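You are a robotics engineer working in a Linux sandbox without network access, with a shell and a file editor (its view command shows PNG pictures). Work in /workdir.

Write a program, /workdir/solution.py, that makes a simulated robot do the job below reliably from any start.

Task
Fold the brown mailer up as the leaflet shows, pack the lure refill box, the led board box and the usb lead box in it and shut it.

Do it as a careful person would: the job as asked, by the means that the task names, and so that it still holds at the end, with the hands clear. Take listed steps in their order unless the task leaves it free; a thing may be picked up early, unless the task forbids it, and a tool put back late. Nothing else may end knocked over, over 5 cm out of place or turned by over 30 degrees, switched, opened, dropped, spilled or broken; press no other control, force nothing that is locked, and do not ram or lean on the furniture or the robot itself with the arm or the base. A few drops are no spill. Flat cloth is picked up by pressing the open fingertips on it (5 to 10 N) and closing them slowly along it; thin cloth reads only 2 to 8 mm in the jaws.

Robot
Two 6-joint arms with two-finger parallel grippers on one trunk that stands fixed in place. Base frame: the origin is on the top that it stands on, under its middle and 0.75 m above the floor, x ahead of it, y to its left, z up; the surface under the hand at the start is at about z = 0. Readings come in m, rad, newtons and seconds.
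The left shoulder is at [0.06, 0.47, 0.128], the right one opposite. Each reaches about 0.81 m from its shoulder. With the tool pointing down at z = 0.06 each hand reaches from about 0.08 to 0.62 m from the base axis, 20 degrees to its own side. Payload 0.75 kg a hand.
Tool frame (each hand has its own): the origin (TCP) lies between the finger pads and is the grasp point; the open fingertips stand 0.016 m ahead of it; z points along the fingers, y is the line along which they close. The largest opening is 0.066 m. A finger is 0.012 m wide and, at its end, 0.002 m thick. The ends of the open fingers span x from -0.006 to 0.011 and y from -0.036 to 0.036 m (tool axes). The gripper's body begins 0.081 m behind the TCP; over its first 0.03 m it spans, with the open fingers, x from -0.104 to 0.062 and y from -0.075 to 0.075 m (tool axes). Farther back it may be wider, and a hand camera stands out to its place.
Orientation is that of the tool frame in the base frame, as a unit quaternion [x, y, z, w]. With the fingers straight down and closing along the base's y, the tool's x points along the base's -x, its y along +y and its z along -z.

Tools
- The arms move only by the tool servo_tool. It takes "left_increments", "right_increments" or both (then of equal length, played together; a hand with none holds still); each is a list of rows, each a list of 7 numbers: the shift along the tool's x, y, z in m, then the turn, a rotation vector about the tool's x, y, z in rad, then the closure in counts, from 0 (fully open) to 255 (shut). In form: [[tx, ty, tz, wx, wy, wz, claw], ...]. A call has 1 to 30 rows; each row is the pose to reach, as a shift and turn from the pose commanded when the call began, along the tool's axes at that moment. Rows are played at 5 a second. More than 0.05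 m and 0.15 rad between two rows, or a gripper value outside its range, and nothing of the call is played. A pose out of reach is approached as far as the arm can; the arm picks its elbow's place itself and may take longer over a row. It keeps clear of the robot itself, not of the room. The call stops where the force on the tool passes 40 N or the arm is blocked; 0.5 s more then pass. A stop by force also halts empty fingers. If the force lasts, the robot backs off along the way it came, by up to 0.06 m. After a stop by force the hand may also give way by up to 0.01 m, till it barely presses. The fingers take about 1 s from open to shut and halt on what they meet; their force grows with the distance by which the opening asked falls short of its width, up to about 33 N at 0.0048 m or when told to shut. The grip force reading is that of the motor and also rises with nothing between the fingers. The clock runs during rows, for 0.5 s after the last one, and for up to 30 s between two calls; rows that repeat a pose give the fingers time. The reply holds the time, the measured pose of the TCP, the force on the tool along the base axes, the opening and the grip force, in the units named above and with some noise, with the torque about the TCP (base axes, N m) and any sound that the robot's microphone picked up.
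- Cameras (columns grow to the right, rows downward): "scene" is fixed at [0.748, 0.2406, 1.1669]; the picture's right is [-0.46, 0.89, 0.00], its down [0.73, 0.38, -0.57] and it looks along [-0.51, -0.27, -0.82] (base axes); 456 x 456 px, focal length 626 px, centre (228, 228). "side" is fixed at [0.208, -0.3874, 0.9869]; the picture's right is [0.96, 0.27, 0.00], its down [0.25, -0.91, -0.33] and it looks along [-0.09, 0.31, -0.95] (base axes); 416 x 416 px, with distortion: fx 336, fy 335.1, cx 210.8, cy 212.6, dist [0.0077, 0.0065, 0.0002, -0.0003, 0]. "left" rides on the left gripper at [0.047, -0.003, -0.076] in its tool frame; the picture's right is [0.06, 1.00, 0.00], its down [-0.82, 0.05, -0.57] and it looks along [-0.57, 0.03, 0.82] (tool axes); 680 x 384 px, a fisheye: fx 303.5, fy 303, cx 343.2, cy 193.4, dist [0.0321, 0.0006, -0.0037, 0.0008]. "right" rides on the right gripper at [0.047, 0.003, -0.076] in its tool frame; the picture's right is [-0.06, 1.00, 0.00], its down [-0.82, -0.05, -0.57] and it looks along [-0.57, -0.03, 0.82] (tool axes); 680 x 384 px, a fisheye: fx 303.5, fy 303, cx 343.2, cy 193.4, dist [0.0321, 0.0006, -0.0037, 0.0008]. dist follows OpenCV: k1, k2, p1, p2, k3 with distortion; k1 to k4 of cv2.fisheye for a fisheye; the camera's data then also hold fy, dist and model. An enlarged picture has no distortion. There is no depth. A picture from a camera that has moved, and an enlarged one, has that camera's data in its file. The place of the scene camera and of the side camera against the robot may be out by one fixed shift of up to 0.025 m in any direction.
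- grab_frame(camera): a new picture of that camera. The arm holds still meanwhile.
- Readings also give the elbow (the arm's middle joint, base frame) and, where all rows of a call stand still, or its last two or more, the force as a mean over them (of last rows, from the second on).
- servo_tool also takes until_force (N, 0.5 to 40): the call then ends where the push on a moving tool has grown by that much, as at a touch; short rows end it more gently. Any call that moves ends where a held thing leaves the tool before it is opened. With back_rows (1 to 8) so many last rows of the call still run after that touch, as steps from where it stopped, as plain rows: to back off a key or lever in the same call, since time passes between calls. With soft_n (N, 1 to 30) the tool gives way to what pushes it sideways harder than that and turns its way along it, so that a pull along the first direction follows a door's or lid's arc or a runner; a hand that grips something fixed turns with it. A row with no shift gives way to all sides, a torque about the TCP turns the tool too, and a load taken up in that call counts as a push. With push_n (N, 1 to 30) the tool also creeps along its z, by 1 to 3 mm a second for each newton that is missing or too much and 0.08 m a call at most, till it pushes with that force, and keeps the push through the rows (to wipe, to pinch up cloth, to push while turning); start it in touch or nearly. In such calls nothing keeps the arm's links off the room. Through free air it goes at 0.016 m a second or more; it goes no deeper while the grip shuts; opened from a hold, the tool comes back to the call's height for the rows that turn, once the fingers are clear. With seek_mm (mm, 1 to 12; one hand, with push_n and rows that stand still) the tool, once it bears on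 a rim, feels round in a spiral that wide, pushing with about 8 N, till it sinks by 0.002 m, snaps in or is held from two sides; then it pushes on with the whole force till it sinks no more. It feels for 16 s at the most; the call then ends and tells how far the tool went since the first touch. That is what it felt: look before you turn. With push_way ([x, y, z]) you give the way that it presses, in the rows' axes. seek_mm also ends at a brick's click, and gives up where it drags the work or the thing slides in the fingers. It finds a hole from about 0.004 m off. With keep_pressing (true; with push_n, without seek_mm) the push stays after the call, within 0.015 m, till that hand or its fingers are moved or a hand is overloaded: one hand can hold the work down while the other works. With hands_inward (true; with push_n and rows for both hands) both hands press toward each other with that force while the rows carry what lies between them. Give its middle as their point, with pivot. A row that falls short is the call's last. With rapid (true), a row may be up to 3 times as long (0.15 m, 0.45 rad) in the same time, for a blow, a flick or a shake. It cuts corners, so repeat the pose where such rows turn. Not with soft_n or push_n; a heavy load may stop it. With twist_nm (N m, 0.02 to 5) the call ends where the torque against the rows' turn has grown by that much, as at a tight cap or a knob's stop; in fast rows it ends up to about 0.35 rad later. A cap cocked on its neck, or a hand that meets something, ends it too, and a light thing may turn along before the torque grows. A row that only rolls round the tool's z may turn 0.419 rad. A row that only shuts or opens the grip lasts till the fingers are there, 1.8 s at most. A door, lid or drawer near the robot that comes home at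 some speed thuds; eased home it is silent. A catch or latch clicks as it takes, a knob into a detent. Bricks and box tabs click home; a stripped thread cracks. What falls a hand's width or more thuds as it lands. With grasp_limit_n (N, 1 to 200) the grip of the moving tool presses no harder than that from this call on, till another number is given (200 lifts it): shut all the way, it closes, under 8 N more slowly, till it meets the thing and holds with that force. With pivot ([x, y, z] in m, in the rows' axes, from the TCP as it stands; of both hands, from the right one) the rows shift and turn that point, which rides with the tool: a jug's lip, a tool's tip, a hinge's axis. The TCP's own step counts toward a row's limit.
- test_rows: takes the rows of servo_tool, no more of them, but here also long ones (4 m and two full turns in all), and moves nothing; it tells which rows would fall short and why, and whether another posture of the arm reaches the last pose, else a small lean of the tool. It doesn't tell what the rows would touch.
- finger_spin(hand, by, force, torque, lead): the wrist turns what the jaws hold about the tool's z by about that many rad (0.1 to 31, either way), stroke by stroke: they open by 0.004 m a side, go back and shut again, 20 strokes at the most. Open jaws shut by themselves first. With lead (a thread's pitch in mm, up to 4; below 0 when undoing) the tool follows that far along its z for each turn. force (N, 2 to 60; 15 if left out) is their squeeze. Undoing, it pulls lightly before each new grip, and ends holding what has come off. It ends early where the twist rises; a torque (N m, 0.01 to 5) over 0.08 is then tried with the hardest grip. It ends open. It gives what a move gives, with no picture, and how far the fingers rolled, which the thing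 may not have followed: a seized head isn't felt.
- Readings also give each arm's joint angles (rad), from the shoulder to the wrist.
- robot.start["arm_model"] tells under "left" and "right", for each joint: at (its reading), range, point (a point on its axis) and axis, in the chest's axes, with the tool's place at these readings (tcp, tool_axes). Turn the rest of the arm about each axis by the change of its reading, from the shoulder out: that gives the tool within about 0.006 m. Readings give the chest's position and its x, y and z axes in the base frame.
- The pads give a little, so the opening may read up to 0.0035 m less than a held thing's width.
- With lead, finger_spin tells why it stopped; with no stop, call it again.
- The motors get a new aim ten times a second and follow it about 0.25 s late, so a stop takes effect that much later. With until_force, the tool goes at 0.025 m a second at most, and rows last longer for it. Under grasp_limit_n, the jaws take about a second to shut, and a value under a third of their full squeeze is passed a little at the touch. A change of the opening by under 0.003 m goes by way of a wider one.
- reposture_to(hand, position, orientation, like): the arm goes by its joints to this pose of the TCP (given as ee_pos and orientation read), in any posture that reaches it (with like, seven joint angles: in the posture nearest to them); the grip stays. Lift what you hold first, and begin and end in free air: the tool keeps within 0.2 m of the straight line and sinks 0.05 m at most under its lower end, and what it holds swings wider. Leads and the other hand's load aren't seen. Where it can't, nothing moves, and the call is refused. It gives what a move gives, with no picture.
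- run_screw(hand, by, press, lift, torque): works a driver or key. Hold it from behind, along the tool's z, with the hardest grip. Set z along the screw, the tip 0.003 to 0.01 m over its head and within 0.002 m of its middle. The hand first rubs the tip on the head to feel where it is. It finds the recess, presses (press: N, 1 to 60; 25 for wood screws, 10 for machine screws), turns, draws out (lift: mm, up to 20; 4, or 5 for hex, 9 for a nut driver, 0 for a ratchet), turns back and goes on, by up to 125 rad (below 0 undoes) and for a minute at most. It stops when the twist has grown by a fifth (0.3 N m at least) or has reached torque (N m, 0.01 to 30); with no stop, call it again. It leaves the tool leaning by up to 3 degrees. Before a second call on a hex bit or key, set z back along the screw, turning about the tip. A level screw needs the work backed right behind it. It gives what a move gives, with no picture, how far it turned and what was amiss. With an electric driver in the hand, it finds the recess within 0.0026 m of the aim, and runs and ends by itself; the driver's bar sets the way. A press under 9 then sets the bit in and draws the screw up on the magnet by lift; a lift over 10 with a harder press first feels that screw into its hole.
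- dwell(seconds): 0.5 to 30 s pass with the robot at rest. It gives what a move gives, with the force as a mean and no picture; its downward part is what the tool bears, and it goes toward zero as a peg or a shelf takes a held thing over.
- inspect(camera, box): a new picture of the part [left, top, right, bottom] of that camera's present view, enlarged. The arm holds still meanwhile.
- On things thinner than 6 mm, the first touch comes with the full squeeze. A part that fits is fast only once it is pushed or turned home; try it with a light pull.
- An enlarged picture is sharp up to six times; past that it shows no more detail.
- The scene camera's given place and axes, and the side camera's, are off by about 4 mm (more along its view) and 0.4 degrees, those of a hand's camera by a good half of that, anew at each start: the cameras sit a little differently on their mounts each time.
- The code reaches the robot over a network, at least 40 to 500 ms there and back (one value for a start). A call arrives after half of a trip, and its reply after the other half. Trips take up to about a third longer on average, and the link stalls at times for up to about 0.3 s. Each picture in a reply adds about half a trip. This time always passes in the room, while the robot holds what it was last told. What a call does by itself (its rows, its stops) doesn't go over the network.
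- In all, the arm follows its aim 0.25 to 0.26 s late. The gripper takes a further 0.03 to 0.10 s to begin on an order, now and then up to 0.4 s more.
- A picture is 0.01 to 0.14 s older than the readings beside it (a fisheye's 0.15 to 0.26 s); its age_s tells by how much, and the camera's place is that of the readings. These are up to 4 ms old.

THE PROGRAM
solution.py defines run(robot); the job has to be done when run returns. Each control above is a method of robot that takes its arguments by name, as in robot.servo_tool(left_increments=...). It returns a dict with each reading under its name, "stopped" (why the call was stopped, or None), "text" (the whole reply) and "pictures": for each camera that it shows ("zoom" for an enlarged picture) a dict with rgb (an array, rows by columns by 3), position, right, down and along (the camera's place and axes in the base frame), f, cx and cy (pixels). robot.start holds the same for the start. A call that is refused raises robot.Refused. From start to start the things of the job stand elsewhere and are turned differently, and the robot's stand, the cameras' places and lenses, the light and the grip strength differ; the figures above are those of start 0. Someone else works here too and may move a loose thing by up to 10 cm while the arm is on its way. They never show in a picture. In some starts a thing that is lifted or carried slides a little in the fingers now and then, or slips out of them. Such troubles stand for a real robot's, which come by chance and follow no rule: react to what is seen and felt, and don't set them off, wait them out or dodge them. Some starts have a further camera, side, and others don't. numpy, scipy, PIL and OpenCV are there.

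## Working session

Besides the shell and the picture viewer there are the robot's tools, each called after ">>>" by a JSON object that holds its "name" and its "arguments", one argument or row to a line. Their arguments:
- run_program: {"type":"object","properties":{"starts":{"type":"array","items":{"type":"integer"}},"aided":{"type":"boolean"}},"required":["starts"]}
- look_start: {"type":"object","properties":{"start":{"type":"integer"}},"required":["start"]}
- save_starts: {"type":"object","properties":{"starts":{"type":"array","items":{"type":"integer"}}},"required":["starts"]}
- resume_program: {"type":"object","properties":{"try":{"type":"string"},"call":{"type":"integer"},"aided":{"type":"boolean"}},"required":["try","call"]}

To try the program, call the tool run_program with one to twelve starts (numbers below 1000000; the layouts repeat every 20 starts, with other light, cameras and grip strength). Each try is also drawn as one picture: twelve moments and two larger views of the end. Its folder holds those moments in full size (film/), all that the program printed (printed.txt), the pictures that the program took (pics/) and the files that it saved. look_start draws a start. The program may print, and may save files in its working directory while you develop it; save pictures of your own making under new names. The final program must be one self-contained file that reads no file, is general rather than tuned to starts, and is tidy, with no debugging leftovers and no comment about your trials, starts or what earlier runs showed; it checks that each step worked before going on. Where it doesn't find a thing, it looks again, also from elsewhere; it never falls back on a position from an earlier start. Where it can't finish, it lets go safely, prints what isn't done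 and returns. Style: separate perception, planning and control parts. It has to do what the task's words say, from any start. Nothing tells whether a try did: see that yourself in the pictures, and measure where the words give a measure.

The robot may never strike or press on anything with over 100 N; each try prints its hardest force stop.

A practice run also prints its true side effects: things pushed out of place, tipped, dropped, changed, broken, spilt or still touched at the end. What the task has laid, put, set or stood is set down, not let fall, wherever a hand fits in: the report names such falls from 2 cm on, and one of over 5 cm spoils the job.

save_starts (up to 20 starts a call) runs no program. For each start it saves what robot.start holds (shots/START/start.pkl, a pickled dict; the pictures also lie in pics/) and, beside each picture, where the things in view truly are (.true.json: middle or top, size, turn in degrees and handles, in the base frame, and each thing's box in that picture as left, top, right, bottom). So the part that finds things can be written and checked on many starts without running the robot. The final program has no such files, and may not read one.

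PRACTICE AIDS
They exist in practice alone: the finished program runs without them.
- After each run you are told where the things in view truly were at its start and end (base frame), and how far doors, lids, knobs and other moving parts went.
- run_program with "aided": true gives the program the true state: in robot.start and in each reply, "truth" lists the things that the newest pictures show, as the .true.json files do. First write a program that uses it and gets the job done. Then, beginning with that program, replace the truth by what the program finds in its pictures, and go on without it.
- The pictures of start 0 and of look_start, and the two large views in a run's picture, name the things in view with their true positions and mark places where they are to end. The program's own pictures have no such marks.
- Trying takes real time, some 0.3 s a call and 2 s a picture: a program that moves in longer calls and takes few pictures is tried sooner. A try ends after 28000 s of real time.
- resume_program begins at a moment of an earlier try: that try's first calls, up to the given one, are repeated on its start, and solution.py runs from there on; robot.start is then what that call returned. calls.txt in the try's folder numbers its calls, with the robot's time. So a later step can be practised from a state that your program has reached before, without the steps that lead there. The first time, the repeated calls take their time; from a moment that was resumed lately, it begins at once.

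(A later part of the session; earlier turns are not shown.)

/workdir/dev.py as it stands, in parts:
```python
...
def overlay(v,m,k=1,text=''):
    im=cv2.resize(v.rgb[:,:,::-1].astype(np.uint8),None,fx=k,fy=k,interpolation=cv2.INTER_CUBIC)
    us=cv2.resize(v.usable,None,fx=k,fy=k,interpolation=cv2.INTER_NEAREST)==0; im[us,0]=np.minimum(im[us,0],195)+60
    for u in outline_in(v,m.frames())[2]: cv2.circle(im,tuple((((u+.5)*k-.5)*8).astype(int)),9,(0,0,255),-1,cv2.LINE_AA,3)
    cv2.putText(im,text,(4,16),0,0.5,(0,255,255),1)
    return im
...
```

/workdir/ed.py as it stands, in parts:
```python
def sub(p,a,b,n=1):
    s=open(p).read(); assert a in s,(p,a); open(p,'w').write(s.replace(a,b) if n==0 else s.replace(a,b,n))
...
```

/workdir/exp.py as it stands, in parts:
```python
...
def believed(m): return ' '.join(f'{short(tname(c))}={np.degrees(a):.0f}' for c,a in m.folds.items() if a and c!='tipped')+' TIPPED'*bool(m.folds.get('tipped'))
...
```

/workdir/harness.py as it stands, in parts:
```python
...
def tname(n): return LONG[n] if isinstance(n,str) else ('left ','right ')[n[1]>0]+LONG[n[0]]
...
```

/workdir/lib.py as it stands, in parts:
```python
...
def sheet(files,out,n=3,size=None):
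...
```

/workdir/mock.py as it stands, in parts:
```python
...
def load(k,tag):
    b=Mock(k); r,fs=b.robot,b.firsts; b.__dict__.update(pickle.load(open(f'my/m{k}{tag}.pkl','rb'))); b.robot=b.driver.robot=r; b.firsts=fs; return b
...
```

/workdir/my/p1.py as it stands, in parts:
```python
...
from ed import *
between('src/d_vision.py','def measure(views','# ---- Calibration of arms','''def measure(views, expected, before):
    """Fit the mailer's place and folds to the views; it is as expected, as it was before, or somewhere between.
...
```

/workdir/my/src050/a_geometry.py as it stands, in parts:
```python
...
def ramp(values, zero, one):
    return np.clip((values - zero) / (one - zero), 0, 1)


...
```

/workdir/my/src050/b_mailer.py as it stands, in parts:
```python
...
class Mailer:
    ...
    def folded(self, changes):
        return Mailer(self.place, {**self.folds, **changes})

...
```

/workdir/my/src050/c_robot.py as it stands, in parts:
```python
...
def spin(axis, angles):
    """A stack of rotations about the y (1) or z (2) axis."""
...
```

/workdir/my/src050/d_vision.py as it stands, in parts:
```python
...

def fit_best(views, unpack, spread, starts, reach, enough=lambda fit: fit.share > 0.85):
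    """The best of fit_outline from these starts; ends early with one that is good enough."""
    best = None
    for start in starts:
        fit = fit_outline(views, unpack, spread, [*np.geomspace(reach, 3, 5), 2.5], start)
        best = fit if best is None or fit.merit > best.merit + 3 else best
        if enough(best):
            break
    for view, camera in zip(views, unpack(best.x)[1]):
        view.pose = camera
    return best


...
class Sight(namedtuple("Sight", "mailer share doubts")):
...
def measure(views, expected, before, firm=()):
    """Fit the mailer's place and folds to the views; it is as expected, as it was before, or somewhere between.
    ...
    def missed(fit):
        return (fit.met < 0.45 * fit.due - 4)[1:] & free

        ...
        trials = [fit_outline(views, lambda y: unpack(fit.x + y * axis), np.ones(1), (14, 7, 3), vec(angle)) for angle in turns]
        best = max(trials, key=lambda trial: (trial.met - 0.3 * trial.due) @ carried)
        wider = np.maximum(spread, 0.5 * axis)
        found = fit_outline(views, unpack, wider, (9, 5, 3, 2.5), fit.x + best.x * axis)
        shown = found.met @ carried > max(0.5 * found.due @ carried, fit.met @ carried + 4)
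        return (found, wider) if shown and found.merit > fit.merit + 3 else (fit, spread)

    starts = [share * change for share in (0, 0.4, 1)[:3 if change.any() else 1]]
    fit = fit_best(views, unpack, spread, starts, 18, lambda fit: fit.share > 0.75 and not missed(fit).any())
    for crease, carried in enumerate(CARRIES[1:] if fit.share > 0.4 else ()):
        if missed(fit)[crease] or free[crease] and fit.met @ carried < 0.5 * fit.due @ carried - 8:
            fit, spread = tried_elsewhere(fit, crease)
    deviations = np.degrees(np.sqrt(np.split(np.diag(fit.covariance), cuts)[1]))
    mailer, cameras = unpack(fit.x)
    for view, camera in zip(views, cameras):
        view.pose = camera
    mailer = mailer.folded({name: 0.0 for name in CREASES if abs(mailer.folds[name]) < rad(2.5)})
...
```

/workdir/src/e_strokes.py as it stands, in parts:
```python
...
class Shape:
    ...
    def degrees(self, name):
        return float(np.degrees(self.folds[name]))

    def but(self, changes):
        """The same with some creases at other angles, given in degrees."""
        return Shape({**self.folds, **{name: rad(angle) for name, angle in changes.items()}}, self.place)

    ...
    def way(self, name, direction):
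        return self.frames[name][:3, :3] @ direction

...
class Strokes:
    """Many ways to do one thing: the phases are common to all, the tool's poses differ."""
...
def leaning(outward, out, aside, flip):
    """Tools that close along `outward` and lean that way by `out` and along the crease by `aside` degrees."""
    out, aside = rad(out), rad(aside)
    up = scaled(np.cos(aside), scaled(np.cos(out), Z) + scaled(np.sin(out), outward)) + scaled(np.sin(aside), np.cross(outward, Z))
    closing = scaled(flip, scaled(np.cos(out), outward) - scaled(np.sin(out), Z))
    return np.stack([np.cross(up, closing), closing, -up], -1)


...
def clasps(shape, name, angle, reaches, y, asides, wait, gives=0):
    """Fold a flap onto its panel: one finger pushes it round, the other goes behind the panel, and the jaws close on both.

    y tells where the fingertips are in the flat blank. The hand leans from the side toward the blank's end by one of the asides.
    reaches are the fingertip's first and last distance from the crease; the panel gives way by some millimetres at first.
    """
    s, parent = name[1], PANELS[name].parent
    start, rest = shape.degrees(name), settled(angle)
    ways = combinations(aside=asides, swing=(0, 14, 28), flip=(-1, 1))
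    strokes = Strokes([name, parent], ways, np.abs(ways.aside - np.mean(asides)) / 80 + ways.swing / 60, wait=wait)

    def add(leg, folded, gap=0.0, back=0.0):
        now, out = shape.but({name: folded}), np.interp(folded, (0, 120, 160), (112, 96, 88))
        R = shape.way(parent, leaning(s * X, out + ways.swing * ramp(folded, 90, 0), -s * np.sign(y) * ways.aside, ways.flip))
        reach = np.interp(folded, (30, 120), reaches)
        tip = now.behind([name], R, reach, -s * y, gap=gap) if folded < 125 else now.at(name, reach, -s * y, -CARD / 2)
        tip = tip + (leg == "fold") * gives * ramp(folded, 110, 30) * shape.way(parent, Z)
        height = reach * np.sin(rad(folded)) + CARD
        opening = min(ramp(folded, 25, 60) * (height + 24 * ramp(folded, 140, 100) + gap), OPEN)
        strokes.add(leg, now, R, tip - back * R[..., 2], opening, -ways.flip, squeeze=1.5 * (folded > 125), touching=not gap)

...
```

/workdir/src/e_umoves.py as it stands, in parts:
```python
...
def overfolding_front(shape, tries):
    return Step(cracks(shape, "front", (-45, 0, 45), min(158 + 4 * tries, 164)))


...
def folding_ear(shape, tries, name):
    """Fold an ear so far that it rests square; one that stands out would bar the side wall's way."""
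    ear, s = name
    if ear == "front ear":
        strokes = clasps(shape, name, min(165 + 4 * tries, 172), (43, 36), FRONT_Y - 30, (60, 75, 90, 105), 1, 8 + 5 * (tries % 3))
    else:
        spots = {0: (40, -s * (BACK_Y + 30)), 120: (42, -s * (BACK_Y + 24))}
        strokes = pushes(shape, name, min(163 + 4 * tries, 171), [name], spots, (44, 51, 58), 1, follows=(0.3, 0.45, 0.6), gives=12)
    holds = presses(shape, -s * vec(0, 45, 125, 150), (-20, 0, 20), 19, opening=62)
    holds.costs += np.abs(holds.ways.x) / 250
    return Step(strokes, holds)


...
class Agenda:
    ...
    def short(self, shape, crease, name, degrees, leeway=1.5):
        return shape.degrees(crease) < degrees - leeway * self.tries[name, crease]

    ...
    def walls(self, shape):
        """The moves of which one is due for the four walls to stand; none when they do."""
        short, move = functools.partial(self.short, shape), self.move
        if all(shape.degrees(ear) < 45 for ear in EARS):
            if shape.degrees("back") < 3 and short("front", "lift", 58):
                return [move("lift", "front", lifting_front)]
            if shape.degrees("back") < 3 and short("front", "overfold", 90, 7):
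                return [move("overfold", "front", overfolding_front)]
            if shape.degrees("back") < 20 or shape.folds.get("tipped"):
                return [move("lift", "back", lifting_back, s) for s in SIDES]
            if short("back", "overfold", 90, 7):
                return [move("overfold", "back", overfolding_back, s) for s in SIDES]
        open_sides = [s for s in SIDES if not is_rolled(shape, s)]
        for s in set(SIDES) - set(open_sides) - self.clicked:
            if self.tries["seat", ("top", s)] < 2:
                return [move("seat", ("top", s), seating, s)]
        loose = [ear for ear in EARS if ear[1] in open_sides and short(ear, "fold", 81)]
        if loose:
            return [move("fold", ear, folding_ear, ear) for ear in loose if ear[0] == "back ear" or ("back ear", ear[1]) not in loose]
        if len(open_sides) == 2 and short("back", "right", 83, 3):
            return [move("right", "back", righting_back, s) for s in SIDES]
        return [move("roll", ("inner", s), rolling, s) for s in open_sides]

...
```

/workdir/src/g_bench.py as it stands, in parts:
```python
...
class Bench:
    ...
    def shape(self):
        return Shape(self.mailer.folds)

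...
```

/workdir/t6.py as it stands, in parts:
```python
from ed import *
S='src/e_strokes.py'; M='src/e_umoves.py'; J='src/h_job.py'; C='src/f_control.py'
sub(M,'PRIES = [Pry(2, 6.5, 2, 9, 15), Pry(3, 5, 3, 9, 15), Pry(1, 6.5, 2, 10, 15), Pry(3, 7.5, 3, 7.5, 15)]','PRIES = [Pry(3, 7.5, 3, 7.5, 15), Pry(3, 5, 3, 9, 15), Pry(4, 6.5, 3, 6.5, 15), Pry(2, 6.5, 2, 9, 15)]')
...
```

```bash
cd /workdir && cp -r src my/src052 && cat my/vt.py && cat my/fm.py && cat mock.py && cat ed.py
```

```text
import sys; sys.path.insert(0,'/workdir')
from exp import *
import glob,re
fs=[]
for a in sys.argv[1:]:
    r,_,ns=a.partition(':'); d=glob.glob(f'/workdir/runs/{r}*')[0]
    fs+=[f'{d}/o{n}.pkl' for n in ns.split(',')] if ns else sorted(glob.glob(d+'/o*.pkl'),key=lambda f:int(re.findall(r'o(\d+)\.pkl',f)[0]))
for f in fs:
    V,m,s0,res,tr=pickle.load(open(f,'rb')); n=int(re.findall(r'o(\d+)\.pkl',f)[0])
    def bad(mm): return ' '.join(f"{short(tname(c))}={np.degrees(mm.folds[c]):.0f}/{tr[tname(c)]['now']:.0f}" for c in CREASES if tr.get(tname(c),{}).get('n',0)>n-len(V) and abs(np.degrees(mm.folds[c])-tr[tname(c)]['now'])>5)
    t=time.process_time(); s=_measure(V,m,s0) if False else dev.measure(V,m,s0)
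    b0,b1=bad(res),bad(s.mailer)
    if b0 or b1 or s.share<.8 or os.environ.get('A'): print(f[14:].replace('.pkl',''),len(V),f'{time.process_time()-t:.1f}s sh{s.share:.2f} | was',b0,'| now',b1,'|',*[short(tname(c)) for c,d in s.doubts.items() if d>80],flush=True)
import sys; sys.path.insert(0,'/workdir')
from exp import *
P=builtins.print
b,_=pickle.load(open('runs/051_start8/st/495.pkl','rb'))
for lid,tk in ((0,30),(0,45),(12,70),(25,60),(50,68)):
    sh=b.shape.but({'lid':lid,'tuck':tk}); t=time.time(); S=Slides(sh,b.mailer.place,b.chains,b.room,b.rng)
    P(lid,tk,[st.ways[i].tolist() for s,st,i in S.grips if s=='left'],np.isfinite(S.lengths[S.resting[S.resting>=0]]).sum(),time.time()-t)
    w=S.toward(closing(sh,0),9); P(w and (notes(w[0]),xyt(w[1][-1])))
"""offline: plan the whole job on ideal kinematics.  python3 mock.py 0 1 2"""
from exp import *
import exp,harness,sys
exp.log=harness.log=dev.print=log=builtins.print
ROOMS={**pickle.load(open('my/rooms0.pkl','rb')),**pickle.load(open('my/rooms1.pkl','rb'))}
class FakeDriver(Driver):
    def __init__(s,robot):
        Driver.__init__(s,robot); s.t=0
    def play(s,side,rows,free=False,**o):
        a=s.arms[side]; c=a.commands(rows,o.get('rapid')); s.t+=.2*len(c)+.8; a.command=c[-1][1]
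        if joint_room(np.array([r.q for r in rows])).min()<-.15: log('   OUT OF RANGE',side)
        a.aim=a.read_q=rows[-1].q; a.grip,a.push,a.squeeze=rows[-1][1:]; a.opening=a.grip; s.heard+='click click'; a.read_pose=a.command; return True
class R:
    n=0; Refused=KeyError
    def __init__(s,k): s.start=pickle.load(open(f'shots/{k}/start.pkl','rb'))
    def dwell(s,seconds): pass
    def grab_frame(s,camera): return s.start
    def inspect(s,camera,box): return {'pictures':{'zoom':s.start['pictures'][camera]}}
class Mock(Job):
    def __init__(b,k):
        Job.__init__(b,R(k)); b.driver=FakeDriver(b.robot); b.arms=b.driver.arms; T=truth_of(k); b.T=T
        b.mailer=b.seen=Mailer(tpose(T['brown mailer'])); b.room=Room(b.mailer.place,tpose(T['spares board']) if 'spares board' in T else ROOMS[k][0],ROOMS[k][1],b.first_hands); b.slid=0; b.costs=[]
        for s in SHOULDERS: b.driver.swing(s,[b.parked(s)],OPEN)
    def glance(b,*a):
        if os.environ.get('S') and any(x.loaded for x in b.arms.values()): m=b.mailer; Job.glance(b,*a); b.mailer=m
        b.seen=b.mailer; b.driver.t+=1; return True
    def check(b,sides,crease):
        if os.environ.get('N'):
            r=b.noise; f={c:a+rad(r.normal(0,2)) for c,a in b.mailer.folds.items() if c==crease and c not in b.firm and .2<a and not(c=='lid')}
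            b.mailer=b.mailer.moved(b.mailer.place@planar(*r.normal(0,(3,4,.025)))).folded(f)
        b.glance()
    noise=np.random.default_rng(int(os.environ.get('N',0)))
    def observe(b,*a): b.park(*SHOULDERS); b.seen=b.mailer
    def locate(b,p,near):
        if p.name in b.T: return pose(p=12*Z)@tpose(b.T[p.name])@planar(0,0,np.pi/2)
        return pose(p=12*Z)@b.room.board@planar(0,88*(PARCELS.index(p)-1),np.pi/2)
    def shoot(b,*a):
        if not os.environ.get('S'): return None
        v=Job.shoot(b,*a); return v
    def prepare(b,moves):
        t=time.process_time(); mv,p=Job.prepare(b,moves); b.costs.append(round(p.cost,1))
        if V: log(' plan',mv.name,round(p.cost,2),*[notes(c) for c in p[1:] if c],f'{time.process_time()-t:.0f}s t={b.driver.t:.0f}')
        return mv,p
    def slide(b,grip,places):
        b.slid+=1
        if V: log(' slide',notes(grip),xyt(places[0]),'->',xyt(places[-1]),len(places))
        Job.slide(b,grip,places)
    def travel(b,goals,*a):
        t=time.process_time(); r=Job.travel(b,goals,*a)
        if not r and V: log('  no travel',list(goals),a,round(time.process_time()-t))
        return r
V=os.environ.get('V')
def fake_finder(): dev.find_parcel=lambda views,parcel,near,*a: Found(1,near)
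def save(b,f):
    r=b.robot; b.robot=b.driver.robot=None; fs=b.firsts; b.firsts=None; pickle.dump(b.__dict__,open(f,'wb')); b.robot=b.driver.robot=r; b.firsts=fs
def load(k,tag):
    b=Mock(k); r,fs=b.robot,b.firsts; b.__dict__.update(pickle.load(open(f'my/m{k}{tag}.pkl','rb'))); b.robot=b.driver.robot=r; b.firsts=fs; return b
if __name__=='__main__':
  import mock
  for k in map(int,sys.argv[1:]):
    b=mock.Mock(k); t=time.process_time(); r='ok'
    fake_finder()
    try:
        b.work_off(b.agenda.walls); save(b,f'my/m{k}w.pkl'); b.costs.append(f'|{b.slid}|')
        for p in PARCELS: b.pack(p)
        b.costs.append(f'|{b.slid}|'); b.shut()
    except Trouble as e: r='TROUBLE '+str(e)+' | '+believed(b.mailer)
    save(b,f'my/m{k}.pkl')
    log(k,r,xyt(b.mailer.place),'slides',b.slid,f'sim {b.driver.t:.0f} cpu {time.process_time()-t:.0f}',*b.costs,flush=True)
def sub(p,a,b,n=1):
    s=open(p).read(); assert a in s,(p,a); open(p,'w').write(s.replace(a,b) if n==0 else s.replace(a,b,n))
def between(p,a,b,new):
    s=open(p).read(); i=s.index(a); j=s.index(b,i) if b else len(s); open(p,'w').write(s[:i]+new+s[j:])
```

```bash
cd /workdir && cat src/e_planning.py src/f_control.py
```

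```text
# ======================================================================================
# Planning
# ======================================================================================

NO_FORCE = np.zeros(3)
Key = namedtuple("Key", "tool opening force squeeze", defaults=(NO_FORCE, 0.0))


def dense(keys, stride, swivel):
    """The keys with more put between them, so that no step shifts or turns the tool by more than given."""
    out = [keys[0]]
    for a, b in zip(keys, keys[1:]):
        step = difference(a.tool, b.tool)
        count = int(np.ceil(max(np.linalg.norm(step[:3]) / stride, np.linalg.norm(step[3:]) / swivel,
                                np.linalg.norm(b.force - a.force) / 5, abs(b.opening - a.opening) / (5 if b.force.any() else 9), 1e-3)))
        for share in np.arange(1, count + 1) / count:
            out.append(Key(nudged(a.tool, share * step), *(u + share * (v - u) for u, v in zip(a[1:], b[1:]))))
    return out


def joint_path(waypoints, stride, swivel):
    """Joint angles along straight lines in joint space, spaced by the tool's shift and turn."""
    out = [waypoints[0]]
    for a, b in zip(waypoints, waypoints[1:]):
        shares = np.linspace(0, 1, 41)
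        T = links(a + shares[:, None] * (b - a))[0]
        shift = np.linalg.norm(np.diff(T[:, :3, 3], axis=0), axis=1)
        angle = np.arccos(np.clip((np.sum(T[1:, :3, :3] * T[:-1, :3, :3], (1, 2)) - 1) / 2, -1, 1))
        length = np.cumsum([0, *np.maximum(np.maximum(shift / stride, angle / swivel), np.abs(b - a).max() / 40 / 0.15)])
        count = max(1, int(np.ceil(length[-1])))
        out += [a + share * (b - a) for share in np.interp(np.arange(1, count + 1) / count * length[-1], length, shares)]
    return np.array(out)


def openings_along(path, first, last):
    """On a way through the air the jaws shut at once, but open only from halfway on."""
    return np.where(np.arange(len(path)) < len(path) // 2, min(first, last), last).astype(float)


def make_card_points(spacing=7.0):
    """Points that cover the blank, and the panel of each."""
    grid = np.stack(np.meshgrid(np.arange(-224, 225, spacing), np.arange(-119, 286, spacing)), -1).reshape(-1, 2)
    points, panels = [EDGES.point], [EDGES.panel]
    for index, panel in enumerate(PANELS.values()):
        inside = np.vstack([grid[panel.beyond(grid) < -2], panel.outline])
        points.append(np.column_stack([inside, np.full(len(inside), CARD / 2)]))
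        panels.append(np.full(len(inside), index))
    return np.vstack(points), np.concatenate(panels)


CARD_POINTS, CARD_PANELS = make_card_points()


def card_points(frames):
    T = np.array([frames[name] for name in NAMES])[CARD_PANELS]
    return np.einsum("nij,nj->ni", T[:, :3, :3], CARD_POINTS) + T[:, :3, 3]


def box_gap(points, half):
    excess = np.abs(points) - half
    return np.linalg.norm(np.maximum(excess, 0), axis=-1) + np.minimum(excess.max(-1), 0)


def post_gap(points, centre, radius, height):
    return np.maximum(np.linalg.norm(points[..., :2] - centre[:2], axis=-1) - radius, points[..., 2] - height)


class Room:
    """The things that stay where they are. Gaps are measured from any stack of points."""

    CELL, CORNER, CELLS = 6.0, vec(-300, -620, 3), (190, 207, 60)

    def __init__(self, blank, board, leaflet, hands):
        """The table is only trusted under the hands' first places and a little beyond what stands on it."""
        self.board, self.leaflet = board, leaflet
        corners = vec((-1, -1, 0), (-1, 1, 0), (1, 1, 0), (1, -1, 0)) / 2
        feet = [apply(blank, EDGES.point), apply(board, corners * BOARD_SIZE), apply(leaflet, corners * LEAFLET_SIZE),
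                0.93 * np.array(hands), *(shoulder + corners * 2 * BASE_RADIUS for shoulder in SHOULDERS.values())]
        self.table = Polygon(np.vstack(feet)[:, :2])
        self.table.offsets += 40

    @staticmethod
    def pole_gap(points):
        way = unit(POLE_HIGH - POLE_LOW)
        offset = points - POLE_LOW
        shaft = np.linalg.norm(offset - np.maximum(offset @ way, 0)[..., None] * way, axis=-1) - POLE_RADIUS
        return np.minimum(shaft, post_gap(points, POLE_LOW, FOOT_RADIUS, POLE_LOW[2]))

    @staticmethod
    def base_gap(points):
        points = np.concatenate([points[..., :1], np.abs(points[..., 1:2]), points[..., 2:]], -1)
        shoulder = SHOULDERS["left"]
        return np.minimum.reduce([post_gap(points, shoulder, BASE_RADIUS, 170), post_gap(points, shoulder, PLATE_RADIUS, 25),
                                  box_gap(points - (shoulder * vec(1, 1, 0) - 135 * X), vec(75, 55, 75))])

    def things_gap(self, points):
        local = apply(inverse(self.board), points)
        board = np.minimum(box_gap(local, BOARD_SIZE * vec(0.5, 0.5, 1)), box_gap(local, vec(52, 128, 30)))
        local = apply(inverse(self.leaflet), points)
        slope = (local + LEAFLET_SIZE[1] / 2 * Y) @ unit(vec(0, -LEAFLET_SIZE[2], LEAFLET_RUN))
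        return np.minimum(board, np.maximum(box_gap(local, LEAFLET_SIZE * vec(0.5, 0.5, 1)), slope) - 10)

    def gap(self, points):
        """The robot keeps some distance from itself, which counts as part of it."""
        return np.minimum(np.minimum(self.pole_gap(points), self.base_gap(points)) - 15, self.things_gap(points))

    def fields(self):
        """The gap on a grid, for a hand and for card. Card that lies flat passes under the robot's feet."""
        points = np.moveaxis(np.indices(self.CELLS, np.float32), 0, -1) * self.CELL + self.CORNER
        pole, base, things = (np.array([gap(layer) for layer in points], np.float32)
                              for gap in (self.pole_gap, self.base_gap, self.things_gap))
        for_hand = np.minimum(np.minimum(pole, base) - 15, things)
        pole[:, :, 0], base[:, :, 0] = np.inf, base[:, :, 0] + 45
        return {"hand": for_hand, "card": np.minimum(np.minimum(pole, base), things)}

    def coarse_gap(self, points, of="hand"):
        cells = np.moveaxis((points - self.CORNER) / self.CELL + 0.5, -1, 0).astype(int)
        return self.fields[of].ravel()[np.ravel_multi_index(cells, self.CELLS, mode="clip")]

    def card_gap(self, places, points):
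        """For a stack of places: how far these points of the mailer are from the fixed things."""
        points = points[np.unique(np.round(points / 22), axis=0, return_index=True)[1]]
        return np.concatenate([self.coarse_gap(points @ np.swapaxes(part[:, :3, :3], 1, 2) + part[:, None, :3, 3], "card").min(1)
                               for part in np.array_split(places, len(places) // 1000 + 1)])

    def support(self, places, spots):
        """For a stack of places: how far these spots of the mailer's plane lie within the table's rim."""
        xy = spots @ np.swapaxes(places[:, :2, :2], 1, 2) + places[:, None, :2, 3]
        return -self.table.beyond(xy).max(1)

    def arm_gap(self, chain, q, opening, coarse=False):
        """For a stack of postures: how far hand and arm are from the fixed things."""
        skin, balls = hand_skin(chain.tool(q), opening), chain.spheres(q)
        arm = np.minimum(np.minimum(self.pole_gap(balls) - 15, self.things_gap(balls)), balls[..., 2]) - ARM_RADII
        return np.minimum((self.coarse_gap if coarse else self.gap)(skin).min((-1, -2)), arm.min(-1))


class Surroundings:
    """All that one arm has to keep clear of while it travels: room, table, card and the other arm."""

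    def __init__(self, chain, room, card, other):
        self.chain, self.room, self.card, self.other = chain, room, card, other

    def gaps(self, path, opening):
        body = Body(self.chain, path, opening)
        gaps = np.minimum.reduce([self.room.arm_gap(self.chain, path, opening), body.skins[..., 2].min(1),
                                  body.gaps(self.other) - 50, wrist_radius(path) - 70])
        for i, (T, opening, balls) in enumerate(zip(body.tools, body.openings, body.balls)):
            gaps[i] = min(gaps[i], hand_distances(T, opening, self.card).min(),
                          (cdist(self.card[::5], balls[6:]) - ARM_RADII[6:]).min())
        return gaps

    def passable(self, waypoints, openings, ends, clearance):
        """Whether the way keeps so far clear; near its ends it may be as tight as they are."""
        for stride in (70, 20):
            path = joint_path(waypoints, stride, stride / 200)
            travel = np.cumsum([0, *np.linalg.norm(np.diff(self.chain.tool(path)[:, :3, 3], axis=0), axis=1)])
            needed = np.minimum(ends[0] + clearance / 170 * travel, ends[1] + clearance / 170 * (travel[-1] - travel)) - 3
            if np.any(self.gaps(path, openings_along(path, *openings)) < np.minimum(needed, clearance)):
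                return False
        return True

    def route(self, start, goal, openings, clearance, rng):
        """Waypoints in joint space from start to goal, or None."""
        ends = self.gaps(np.array([start, goal]), vec(min(openings), openings[1]))

        def drawn_off(q, up, back):
            T = self.chain.tool(q)
            return np.clip(self.chain.joints(nudged(T, vec(*(up * Z - back * T[:3, 2]), 0, 0, 0))), JOINT_LOW, JOINT_HIGH)

        def ways_out(q):
            tucked = q - vec(0, 0.45, -0.3, 0, 0, 0)
            return [[], [drawn_off(q, 60, 0)], [drawn_off(q, 30, 60)], [drawn_off(q, 150, 0)], [drawn_off(q, 90, 90)],
                    [drawn_off(q, 0, 110)], [drawn_off(q, 40, 30), np.clip(tucked, JOINT_LOW, JOINT_HIGH)]]

        exits = ways_out(start), ways_out(goal)
        options = [a + b[::-1] for a, b in itertools.product(*exits)]
        for _ in range(90):
            high = (start + goal) / 2 + rng.normal(0, [0.5, 0.2, 0.3, 0.4, 0.3, 0.5]) - vec(0, 0.6, 0, 0, 0, 0)
            a, b = (ways[rng.integers(len(ways))] for ways in exits)
            options.append(a + [np.clip(high, JOINT_LOW, JOINT_HIGH)] + b[::-1])
        options = [[start, *vias, goal] for vias in options]
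        for waypoints in sorted(options, key=lambda w: np.abs(np.diff(w, axis=0) * vec(2, 2, 2, 1, 1, 0.6)).max(1).sum()):
            if self.passable(waypoints, openings, ends, clearance):
                return waypoints[1:]
        return None


def viewpoints(chain, target, distances, tilts, count, rng):
    """Postures in which the hand's camera looks at the target."""
    azimuth, roll = rng.uniform(-np.pi, np.pi, (2, count))
    tilt = rad(rng.uniform(*tilts, count))
    camera = spin(2, azimuth) @ spin(1, np.pi - tilt) @ spin(2, roll)
    R = camera @ turn(Y * np.arctan2(-CAMERA_LOOKS[0], CAMERA_LOOKS[2]) * 0.75)
    eye = target - rng.uniform(*distances, (count, 1)) * camera[..., 2]
    q = chain.joints(stack_poses(R, eye - R @ CAMERA_AT))
    return q[joint_room(q) > 0.05]


# ======================================================================================
# Control
# ======================================================================================

class Slipped(Trouble):
    """What a hand carried has left it."""


Row = namedtuple("Row", "q opening force squeeze", defaults=(NO_FORCE, 0.0))


class Servo:
    """One soft arm: turns wanted joint angles into commands that allow for sag, friction and a push."""

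    FRICTION = vec(4, 14, 8.5, 4, 4.5, 4.5) * 1e-3
    STIFFNESS = vec(100, 265, 227, 30, 37, 20) * 1e3
    SAG = vec(0, 42, 28, 40, 30, 0) * 1e-6

    def __init__(self, side, reading):
        self.side, self.chain = side, Chain(side)
        self.asked, self.loaded, self.boldness, self.adrift = OPEN, False, 1.0, False
        self.read(reading)
        self.command = pose(np.diag([-1.0, 1, -1]), self.read_pose[:3, 3])
        self.bias, self.slack, self.friction = np.zeros(6), np.zeros(6), self.FRICTION.copy()
        self.aim, self.grip, self.push, self.squeeze = self.read_q, OPEN, NO_FORCE, 0.0

    def read(self, reading):
        side = self.side
        self.read_pose = pose(Rotation.from_quat(reading[side + "_orientation"]).as_matrix(),
                              1000 * np.array(reading[side + "_ee_pos"]))
        self.read_q = self.joints_for(self.read_pose)
        self.adrift |= np.abs(self.posture(self.read_q) - reading[side + "_joint angles"]).max() > 1
        self.opening = 1000 * reading[side + "_opening"]
        self.force = np.array(reading.get(side + "_mean force", reading[side + "_force"]))

    def posture(self, q):
        """Joint angles as the robot counts them."""
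        mirror = -np.sign(SHOULDERS[self.side][1])
        return np.insert(q * vec(mirror, 1, 1, mirror, 1, mirror), 2, 0)

    def joints_for(self, read_pose):
        return solve_joints(inverse(self.chain.nominal) @ read_pose)

    @property
    def q(self):
        return self.read_q + self.chain.zeros

    @property
    def tool(self):
        return self.chain.tool(self.q)

    @property
    def wanted(self):
        """The true joint angles that the last row asked for."""
        return self.aim + self.chain.zeros

    @property
    def row(self):
        return Row(self.wanted, self.grip, self.push, self.squeeze)

    def halt(self):
        """Take note that the robot has dropped the command for the pose at that moment, from which the arm may have sunk since."""
        self.adrift |= np.linalg.norm(difference(self.command, self.read_pose)[:3]) > 2.5
        self.command, self.aim, self.push = self.read_pose, self.read_q, NO_FORCE
        self.take_up_slack()

    def fall_short(self):
        """Take note that the robot has put a command of its own in place of the last, which can only be guessed."""
        self.command = self.chain.nominal @ links(self.read_q + self.droop(self.read_q)[0])[0]
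        self.aim, self.push, self.adrift = self.read_q, NO_FORCE, True

    def droop(self, q, force=NO_FORCE):
        """How far the command must lead the joints to carry the hand, and how far to push with this force."""
        T, elbow, wrist, hinges = links(q)
        origins = np.array([0 * elbow, 0 * elbow, elbow, wrist, wrist, wrist])
        weight = np.cross(hinges, apply(T, -120 * Z) - origins)[:, 2]
        return self.SAG * weight + self.bias, np.cross(hinges, apply(T, TIP * Z) - origins) @ force / self.STIFFNESS

    def commands(self, rows, rapid=False):
        """The rows with the pose to command for each; rows are repeated where one step would be too long.

        A joint's friction opposes its motion or, while it stands, any change of the push.
        """
        out, before, pushed, last = [], self.aim if self.push.any() else self.read_q, self.push, self.command
        for row in rows:
            q = row.q - self.chain.zeros
            sag, strain = self.droop(q, self.boldness * row.force)
            self.slack = np.clip(self.slack + (q - before + 0.4 * self.droop(q, row.force - pushed)[1]) / 0.0015, -1, 1)
            T = self.chain.nominal @ links(q + sag + strain + self.friction * self.slack)[0]
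            step = difference(last, T)
            count = int(max(np.linalg.norm(step[:3]) / 47, np.linalg.norm(step[3:]) / 0.143) / (3 if rapid else 1)) + 1
            out += [(row, nudged(last, step * (i + 1) / count)) for i in range(count)]
            before, pushed, last = q, row.force, T
        return out

    def closure(self, row):
        """The gripper's count for a row. Small changes are left out, as the jaws would open to make them."""
        asked = 0 if self.loaded else float(np.clip(row.opening - row.squeeze, 0, OPEN))
        if abs(asked - self.asked) > 3.5 or asked in (0, OPEN):
            self.asked = asked
        return 255 * (1 - self.asked / OPEN)

    def lead(self):
        return wrap(self.joints_for(self.command) - self.read_q) - self.droop(self.read_q)[0]

    def learn(self, q_before):
        """After a move through free air, bring sag and friction nearer to what the joints did."""
        miss = (self.lead() - self.friction * self.slack) * (np.abs(self.slack) > 0.99)
        miss = np.clip(miss, -0.01, 0.01) * (np.abs(self.read_q - q_before) > 0.002)
        self.bias += 0.35 * miss
        self.friction = np.clip(self.friction + 0.2 * miss * self.slack, 0.5 * self.FRICTION, 1.6 * self.FRICTION)
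        self.take_up_slack()

    def take_up_slack(self):
        self.slack = np.clip(self.lead() / self.friction, -1, 1)


class Driver:
    """Plays paths on the robot and keeps its latest readings."""

    def __init__(self, robot):
        self.robot = robot
        self.arms = {side: Servo(side, robot.start) for side in SHOULDERS}
        self.heard = ""

    def note(self, reply):
        for arm in self.arms.values():
            arm.read(reply)
        return reply

    def play(self, side, rows, free=False, **options):
        """Play the rows; tells whether the arm got through all of them."""
        arm = self.arms[side]
        commands = arm.commands(rows, options.get("rapid"))
        for part in np.array_split(np.arange(len(commands)), -(-len(commands) // 30)):
            (chunk, poses), q_before = zip(*(commands[i] for i in part)), arm.read_q
            steps = [inverse(arm.command) @ T for T in poses]
            increments = [[*(T[:3, 3] / 1000).tolist(), *rotvec(T).tolist(), arm.closure(row)] for T, row in zip(steps, chunk)]
            reply = self.note(self.robot.servo_tool(**{side + "_increments": increments}, **options))
            self.heard += reply["text"]
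            arm.command, arm.aim = poses[-1], chunk[-1].q - arm.chain.zeros
            arm.grip, arm.push, arm.squeeze = chunk[-1][1:]
            other_row, parted = self.arms[OTHER[side]].row, re.search(r"row (\d+).*left the tool", reply["text"])
            for pressing in self.arms.values():
                if re.search(pressing.side + " hand.*passed its limit", reply["text"]):
                    pressing.boldness = max(0.7 * pressing.boldness, 0.4)
            cut_short = reply["stopped"] or "out of reach" in reply["text"]
            if reply["stopped"]:
                for halted in self.arms.values():
                    halted.halt()
            elif cut_short:
                arm.fall_short()
            if arm.loaded and (parted or arm.opening < 25):
                arm.loaded = False
                raise Slipped(f"a box has slipped out of the {side} hand")
            if parted:
                # Card that merely shifts between the fingers ends a call too.
                rest = [row for row, _ in commands[part[0] + int(parted[1]):]]
                if other_row.force.any():
                    self.play(OTHER[side], [other_row])
                return not rest or self.play(side, rest, **options)
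            if cut_short:
                return False
        if free and not arm.adrift:
            arm.learn(q_before)
        return True

    def anchor(self, side):
        """In free air, give an arm whose command is only guessed that command as an absolute pose, in the usual posture."""
        arm = self.arms[side]
        q = np.clip(arm.joints_for(arm.command), JOINT_LOW - 0.08, JOINT_HIGH + 0.04)
        while wrist_radius(q) < 60:
            q[1] += 0.05
        T = arm.chain.nominal @ links(q)[0]
        with contextlib.suppress(self.robot.Refused):
            reply = self.robot.reposture_to(hand=side, position=(T[:3, 3] / 1000).tolist(), like=arm.posture(q).tolist(),
                                            orientation=Rotation.from_matrix(T[:3, :3]).as_quat().tolist())
            arm.command, arm.adrift = T, False
            self.note(reply)
            arm.aim = arm.read_q
            arm.take_up_slack()

    def swing(self, side, waypoints, opening):
        """Move through free air, straight in joint space from waypoint to waypoint; an empty hand hurries between them."""
        arm, path = self.arms[side], []
        if arm.adrift:
            self.anchor(side)
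        for ends in zip([arm.wanted, *waypoints], waypoints):
            leg = joint_path(ends, 40, 0.13)[1:]
            path += [q for i, q in enumerate(leg) if arm.loaded or i % 2 == 0 or i >= len(leg) - 2 or q[4] < 0.7]
        rows = [Row(q, now) for q, now in zip(path, openings_along(path, arm.grip, opening))]
        return self.play(side, rows, free=True, rapid=not arm.loaded)

    def follow(self, side, keys, stride=12.0, hold=0, **options):
        """Move the tool in straight lines through the keys."""
        arm = self.arms[side]
        keys = dense([Key(arm.chain.tool(arm.wanted), arm.grip, arm.push, arm.squeeze), *keys], stride, 0.1)[1:]
        rows = [Row(arm.chain.joints(key.tool), *key[1:]) for key in keys]
        return self.play(side, rows + rows[-1:] * hold, **options)
```

```bash
cd /workdir && python3 - <<'E'
from ed import *
p='src/e_strokes.py'
sub(p,"""    strokes = Strokes([name, parent], ways, np.abs(ways.aside - np.mean(asides)) / 80 + ways.swing / 60, wait=wait)
""","""    strokes = Strokes([name, parent], ways, np.abs(ways.aside - asides[1]) / 80 + 0.6 * (ways.aside > 80) + ways.swing / 60, wait=wait)
    square = leaning(s * X, 90, -s * np.sign(y) * ways.aside, ways.flip)
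""")
sub(p,"""        now, out = shape.but({name: folded}), np.interp(folded, (0, 120, 160), (112, 96, 88))
        R = shape.way(parent, leaning(s * X, out + ways.swing * ramp(folded, 90, 0), -s * np.sign(y) * ways.aside, ways.flip))
""","""        now, off = shape.but({name: folded}), np.interp(folded, (30, 120, 160), (22, 6, -2)) + ways.swing * ramp(folded, 90, 0)
        R = shape.way(parent, square @ spin(0, ways.flip * rad(off)))
""")
p='src/e_umoves.py'
sub(p,"FRONT_Y - 30, (60, 75, 90, 105), 1, 8 + 5 * (tries % 3))","FRONT_Y - 25, (45, 60, 75, 90), 1, 8 + 5 * (tries % 3))")
sub(p,"min(158 + 4 * tries, 164)","min(154 + 5 * tries, 164)")
sub(p,'short("front", "overfold", 90, 7)','short("front", "overfold", 84, 14)')
E
cat > my/t1.py <<'E'
import sys; sys.path.insert(0,'/workdir')
from exp import *
P=builtins.print
for f in (-1,1):
  for s in (-1,1):
    a=leaning(s*X,112,vec(0),vec(f))[0]; b=(leaning(s*X,90,vec(0),vec(f))@spin(0,vec(f)*rad(22)))[0]; P(f,s,np.abs(a-b).max())
E
python3 my/t1.py; A=1 python3 my/vt.py 052_start2:201 052_start5:363,381 052_start0:196; grep -n "def overlay" -A14 dev.py; grep -n "def sheet" -A10 dev.py
```

```text
-1 -1 1.1102230246251565e-16
-1 1 1.1102230246251565e-16
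1 -1 1.1102230246251565e-16
1 1 1.1102230246251565e-16
052_start2/o201 3 0.2s sh0.86 | was FW=64/86 LFE=116/3 | now FW=64/86 LFE=134/3 |
052_start5/o363 3 0.5s sh0.67 | was LFE=115/8 | now LFE=114/8 |
052_start5/o381 3 0.5s sh0.71 | was LFE=117/8 | now LFE=117/8 |
052_start0/o196 3 2.5s sh0.74 | was BW=74/90 L=0/6 RBE=0/-17 | now BW=74/90 L=0/6 RBE=0/-17 | RBE ROW
9:def overlay(v,m,k=1,text=''):
10-    im=cv2.resize(v.rgb[:,:,::-1].astype(np.uint8),None,fx=k,fy=k,interpolation=cv2.INTER_CUBIC)
11-    us=cv2.resize(v.usable,None,fx=k,fy=k,interpolation=cv2.INTER_NEAREST)==0; im[us,0]=np.minimum(im[us,0],195)+60
12-    for u in outline_in(v,m.frames())[2]: cv2.circle(im,tuple((((u+.5)*k-.5)*8).astype(int)),9,(0,0,255),-1,cv2.LINE_AA,3)
13-    cv2.putText(im,text,(4,16),0,0.5,(0,255,255),1)
14-    return im
15-def truth_of(s):
16-    D={}
17-    for c in('scene','side','left','right'):
18-        T=json.load(open(f'/workdir/shots/{s}/pics/000_{c}.true.json'))
19-        for t in (T if isinstance(T,list) else T['things']): D[t['name']]=t
20-    return D
21-def tpose(t): return planar(1000*t['centre'][0],1000*t['centre'][1],rad(t['yaw']))
22-def xyt(T): return vec(T[0,3],T[1,3],np.degrees(heading(T))).round(1)
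23-def wire(im,v,T,pts,col,k=1):
4:def sheet(ims,out='/workdir/my/g.png',n=2,H=None):
5-    H=H or max(i.shape[0] for i in ims)
6-    ims=[cv2.resize(i,(int(i.shape[1]*H/i.shape[0]),H),interpolation=cv2.INTER_AREA) if i.shape[0]!=H else i for i in ims]
7-    rows=[np.hstack(ims[i:i+n]) for i in range(0,len(ims),n)]; W=max(r.shape[1] for r in rows)
8-    cv2.imwrite(out,np.vstack([np.pad(r,((0,0),(0,W-r.shape[1]),(0,0))) for r in rows]))
9-def overlay(v,m,k=1,text=''):
10-    im=cv2.resize(v.rgb[:,:,::-1].astype(np.uint8),None,fx=k,fy=k,interpolation=cv2.INTER_CUBIC)
11-    us=cv2.resize(v.usable,None,fx=k,fy=k,interpolation=cv2.INTER_NEAREST)==0; im[us,0]=np.minimum(im[us,0],195)+60
12-    for u in outline_in(v,m.frames())[2]: cv2.circle(im,tuple((((u+.5)*k-.5)*8).astype(int)),9,(0,0,255),-1,cv2.LINE_AA,3)
13-    cv2.putText(im,text,(4,16),0,0.5,(0,255,255),1)
14-    return im
```

```bash
cd /workdir && cat > my/vs.py <<'E'
"""vs.py run:n  -> sheet with fit (top) and truth-angles fit (bottom)"""
import sys; sys.path.insert(0,'/workdir')
from exp import *
import glob
P=builtins.print
r,n=sys.argv[1].split(':'); V,m,s0,res,tr=pickle.load(open(glob.glob(f'/workdir/runs/{r}')[0]+f'/o{n}.pkl','rb'))
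P('exp',believed(m)); P('bef',believed(s0)); P('res',believed(res))
s=dev.measure(V,m,s0); P('now',believed(s.mailer),s.share)
a=[overlay(v,s.mailer) for v in V]
t=m.folded({c:rad(tr[tname(c)]['now']) for c in CREASES if tname(c) in tr}); s=dev.measure(V,t,t); P('tru',believed(t)); P('fit',believed(s.mailer),s.share)
sheet(a+[overlay(v,s.mailer) for v in V],n=len(V),H=384)
E
python3 my/vs.py 052_start2:201
```

```text
exp FW=78 BW=73 LFE=94 LBE=85 LLW=58 RBE=89
bef FW=80 BW=74 LBE=85 LLW=58 RBE=89
res FW=64 BW=73 LFE=116 LBE=85 LLW=57 RBE=90
now FW=64 BW=73 LFE=134 LBE=85 LLW=57 RBE=90 0.8621611969858437
tru FW=86 BW=74 L=-1 LFE=3 LBE=86 LLW=56 LOW=0 LWT=1 RFE=-4 RBE=90 RLW=1 RWT=-0 RIW=1
fit FW=85 BW=74 LFE=3 LBE=86 LLW=57 RFE=-4 RBE=90 0.9406736304639252
```

View /workdir/my/g.png

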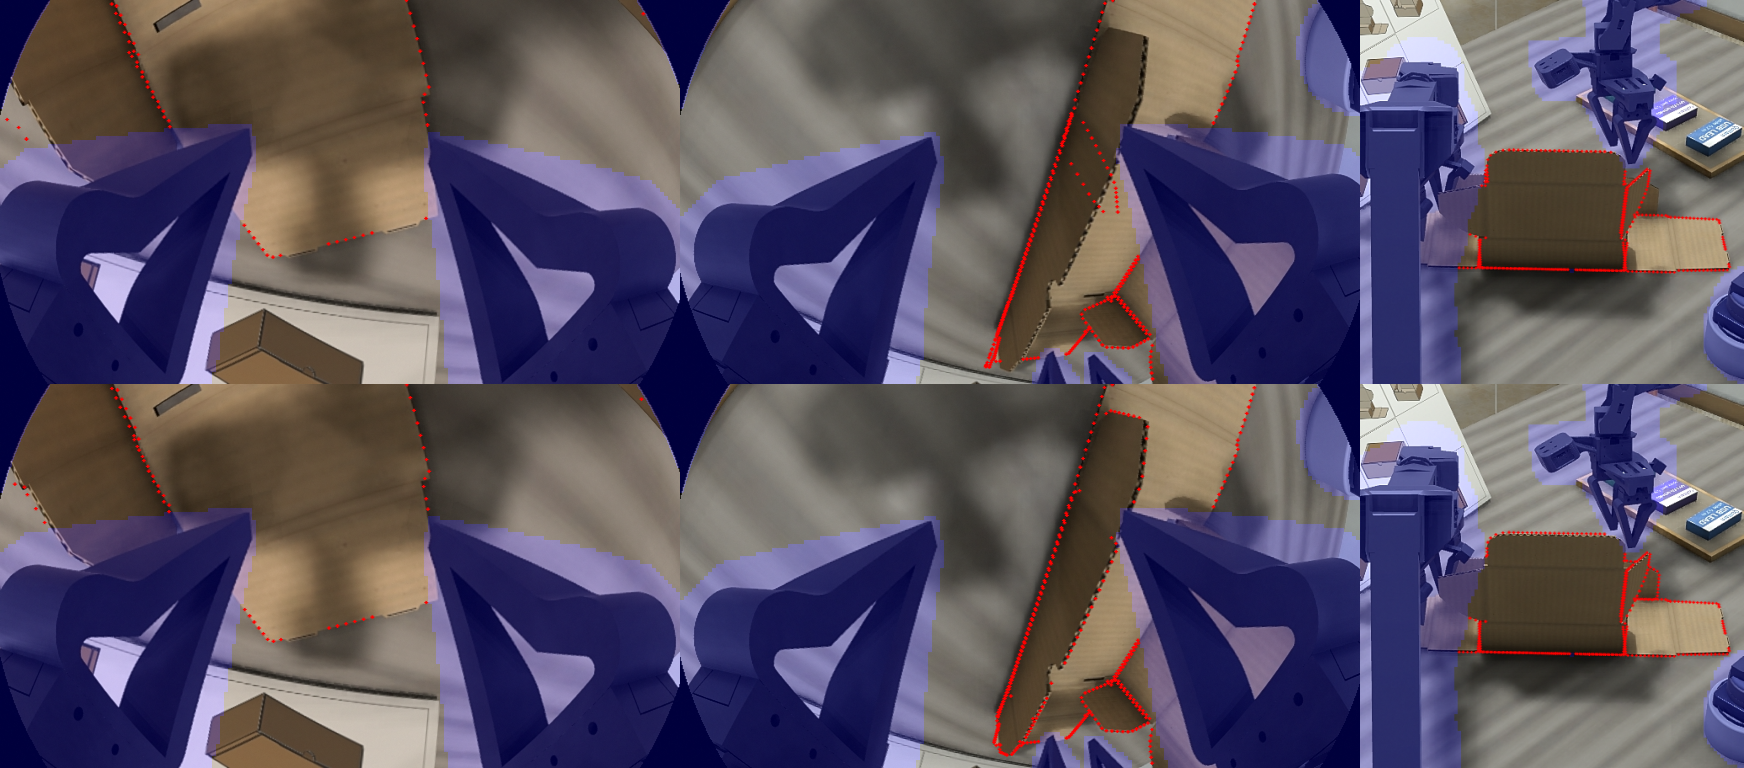

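```bash
cd /workdir && cat > my/vr.py <<'E'
"""regression over stored vision cases with a change"""
import sys; sys.path.insert(0,'/workdir')
from exp import *
import glob,re
P=builtins.print
for r in sys.argv[1:]:
  for d in sorted(glob.glob(f'/workdir/runs/{r}*')):
    for f in sorted(glob.glob(d+'/o*.pkl'),key=lambda f:int(re.findall(r'o(\d+)\.pkl',f)[0])):
        V,m,s0,res,tr=pickle.load(open(f,'rb')); n=int(re.findall(r'o(\d+)\.pkl',f)[0])
        ch=[c for c in CREASES if abs(m.folds[c]-s0.folds[c])>.2]
        if not ch: continue
        firm=[c for c in CREASES if abs(np.degrees(m.folds[c])*2-round(np.degrees(m.folds[c])*2))<1e-6 and m.folds[c]>1.3 and abs(m.folds.get(('inner',c[1]),0)-rad(99.5))<1e-6] 
        def bad(mm): return ' '.join(f"{short(tname(c))}={np.degrees(mm.folds[c]):.0f}/{tr[tname(c)]['now']:.0f}" for c in CREASES if tr.get(tname(c),{}).get('n',0)>n-len(V) and abs(np.degrees(mm.folds[c])-tr[tname(c)]['now'])>8)
        t=time.process_time(); s=dev.measure(V,m,s0,firm); b0,b1=bad(res),bad(s.mailer)
        if b0 or b1 or s.share<.7: P(f[14:].replace('.pkl','').replace('_start','/'),len(V),f'{time.process_time()-t:.1f}s sh{s.share:.2f} | was',b0,'| now',b1 if b1!=b0 else 'same','|',*[short(tname(c)) for c,d in s.doubts.items() if d>80],flush=True)
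E
python3 - <<'E'
from ed import *
sub('src/d_vision.py',"fit = fit_best(views, unpack, spread, starts, 18, lambda fit: fit.share > 0.75 and not missed(fit).any())","fit = fit_best(views, unpack, spread, starts, 18, enough=1)")
sub('src/d_vision.py',"enough=lambda fit: fit.share > 0.85):","enough=0.85):")
sub('src/d_vision.py',"ends early with one that is good enough.","ends early with one that meets enough of the edges.")
sub('src/d_vision.py',"        if enough(best):","        if best.share > enough:")
E
(python3 my/vr.py 052 > my/vr1.txt &  python3 my/vr.py 051 050_start4 > my/vr2.txt; wait); cut -c1-170 my/vr1.txt my/vr2.txt
```

```text
052/0/o136 3 1.3s sh0.62 | was  | now same | BW
052/0/o166 3 0.5s sh0.08 | was BW=36/79 | now same | FW TF LFE LBE LLW LOW LIW RFE RBE RLW ROW RIW
052/0/o196 3 2.8s sh0.74 | was BW=74/90 RBE=0/-17 | now same | RBE ROW
052/11/o120 3 1.2s sh0.93 | was LBE=0/-19 | now same |
052/11/o436 3 0.5s sh0.91 | was  | now TF=140/88 |
052/2/o166 3 1.3s sh0.72 | was LLW=0/56 | now same | LFE
052/2/o201 3 0.5s sh0.86 | was FW=64/86 LFE=116/3 | now FW=64/86 LFE=134/3 |
052/2/o224 3 1.2s sh0.86 | was LFE=114/-0 | now same | LFE
052/5/o55 2 1.4s sh0.68 | was FW=20/0 | now same | FW RFE
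052/5/o79 2 0.4s sh0.85 | was RFE=10/0 | now RFE=9/0 |
052/5/o90 2 0.4s sh0.78 | was RFE=14/0 | now same |
052/5/o108 2 0.4s sh0.76 | was RFE=17/0 | now same |
052/5/o121 2 0.4s sh0.82 | was RFE=18/0 | now RFE=17/0 |
052/5/o153 2 0.9s sh0.75 | was RFE=18/0 | now same |
052/5/o171 2 0.9s sh0.75 | was RFE=10/0 | now RFE=9/0 |
052/5/o235 3 2.4s sh0.57 | was  | now same | BW
052/5/o279 3 3.7s sh0.59 | was  | now same | BW RIW
052/5/o332 3 1.2s sh0.74 | was LBE=97/88 LWT=-26/-0 | now LBE=97/88 LWT=-25/-0 |
052/5/o345 3 0.5s sh0.72 | was LBE=97/88 | now same |
052/5/o363 3 0.5s sh0.67 | was LFE=115/8 | now LFE=114/8 |
052/5/o381 3 0.5s sh0.71 | was LFE=117/8 | now same |
051/3/o182 3 1.3s sh0.87 | was LBE=75/94 | now LBE=74/94 |
051/3/o505 3 2.6s sh0.69 | was L=-13/91 | now L=-5/91 TF=106/88 | L LLW RLW
051/8/o13 2 0.3s sh0.71 | was FW=33/0 | now  |
051/8/o83 2 0.8s sh0.92 | was RFE=0/-8 | now same |
051/8/o112 3 0.5s sh0.89 | was RFE=0/-8 | now same |
051/8/o136 3 2.8s sh0.84 | was RBE=0/-18 | now same |
051/8/o190 3 1.3s sh0.82 | was LFE=0/9 | now same |
051/8/o203 3 0.5s sh0.34 | was LFE=96/9 | now same | LFE LBE LLW LOW LIW ROW
051/8/o413 3 0.5s sh0.69 | was  | now same |
051/8/o485 3 0.6s sh0.67 | was  | now same |
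050/4/o111 3 2.2s sh0.87 | was RBE=0/-23 | now same |
050/4/o137 3 0.5s sh0.90 | was RBE=0/-23 | now same |
050/4/o150 3 0.5s sh0.87 | was RBE=0/-23 | now same |
050/4/o200 3 0.5s sh0.81 | was  | now RFE=0/93 |
050/4/o398 3 0.5s sh0.66 | was  | now same |
050/4/o447 3 0.5s sh0.13 | was L=54/6 TF=66/47 | now L=53/6 TF=66/47 | FW BW L TF LLW RLW
050/4/o476 3 0.5s sh0.06 | was L=25/7 TF=89/65 | now L=28/7 TF=90/65 | FW BW L TF LLW RLW
```

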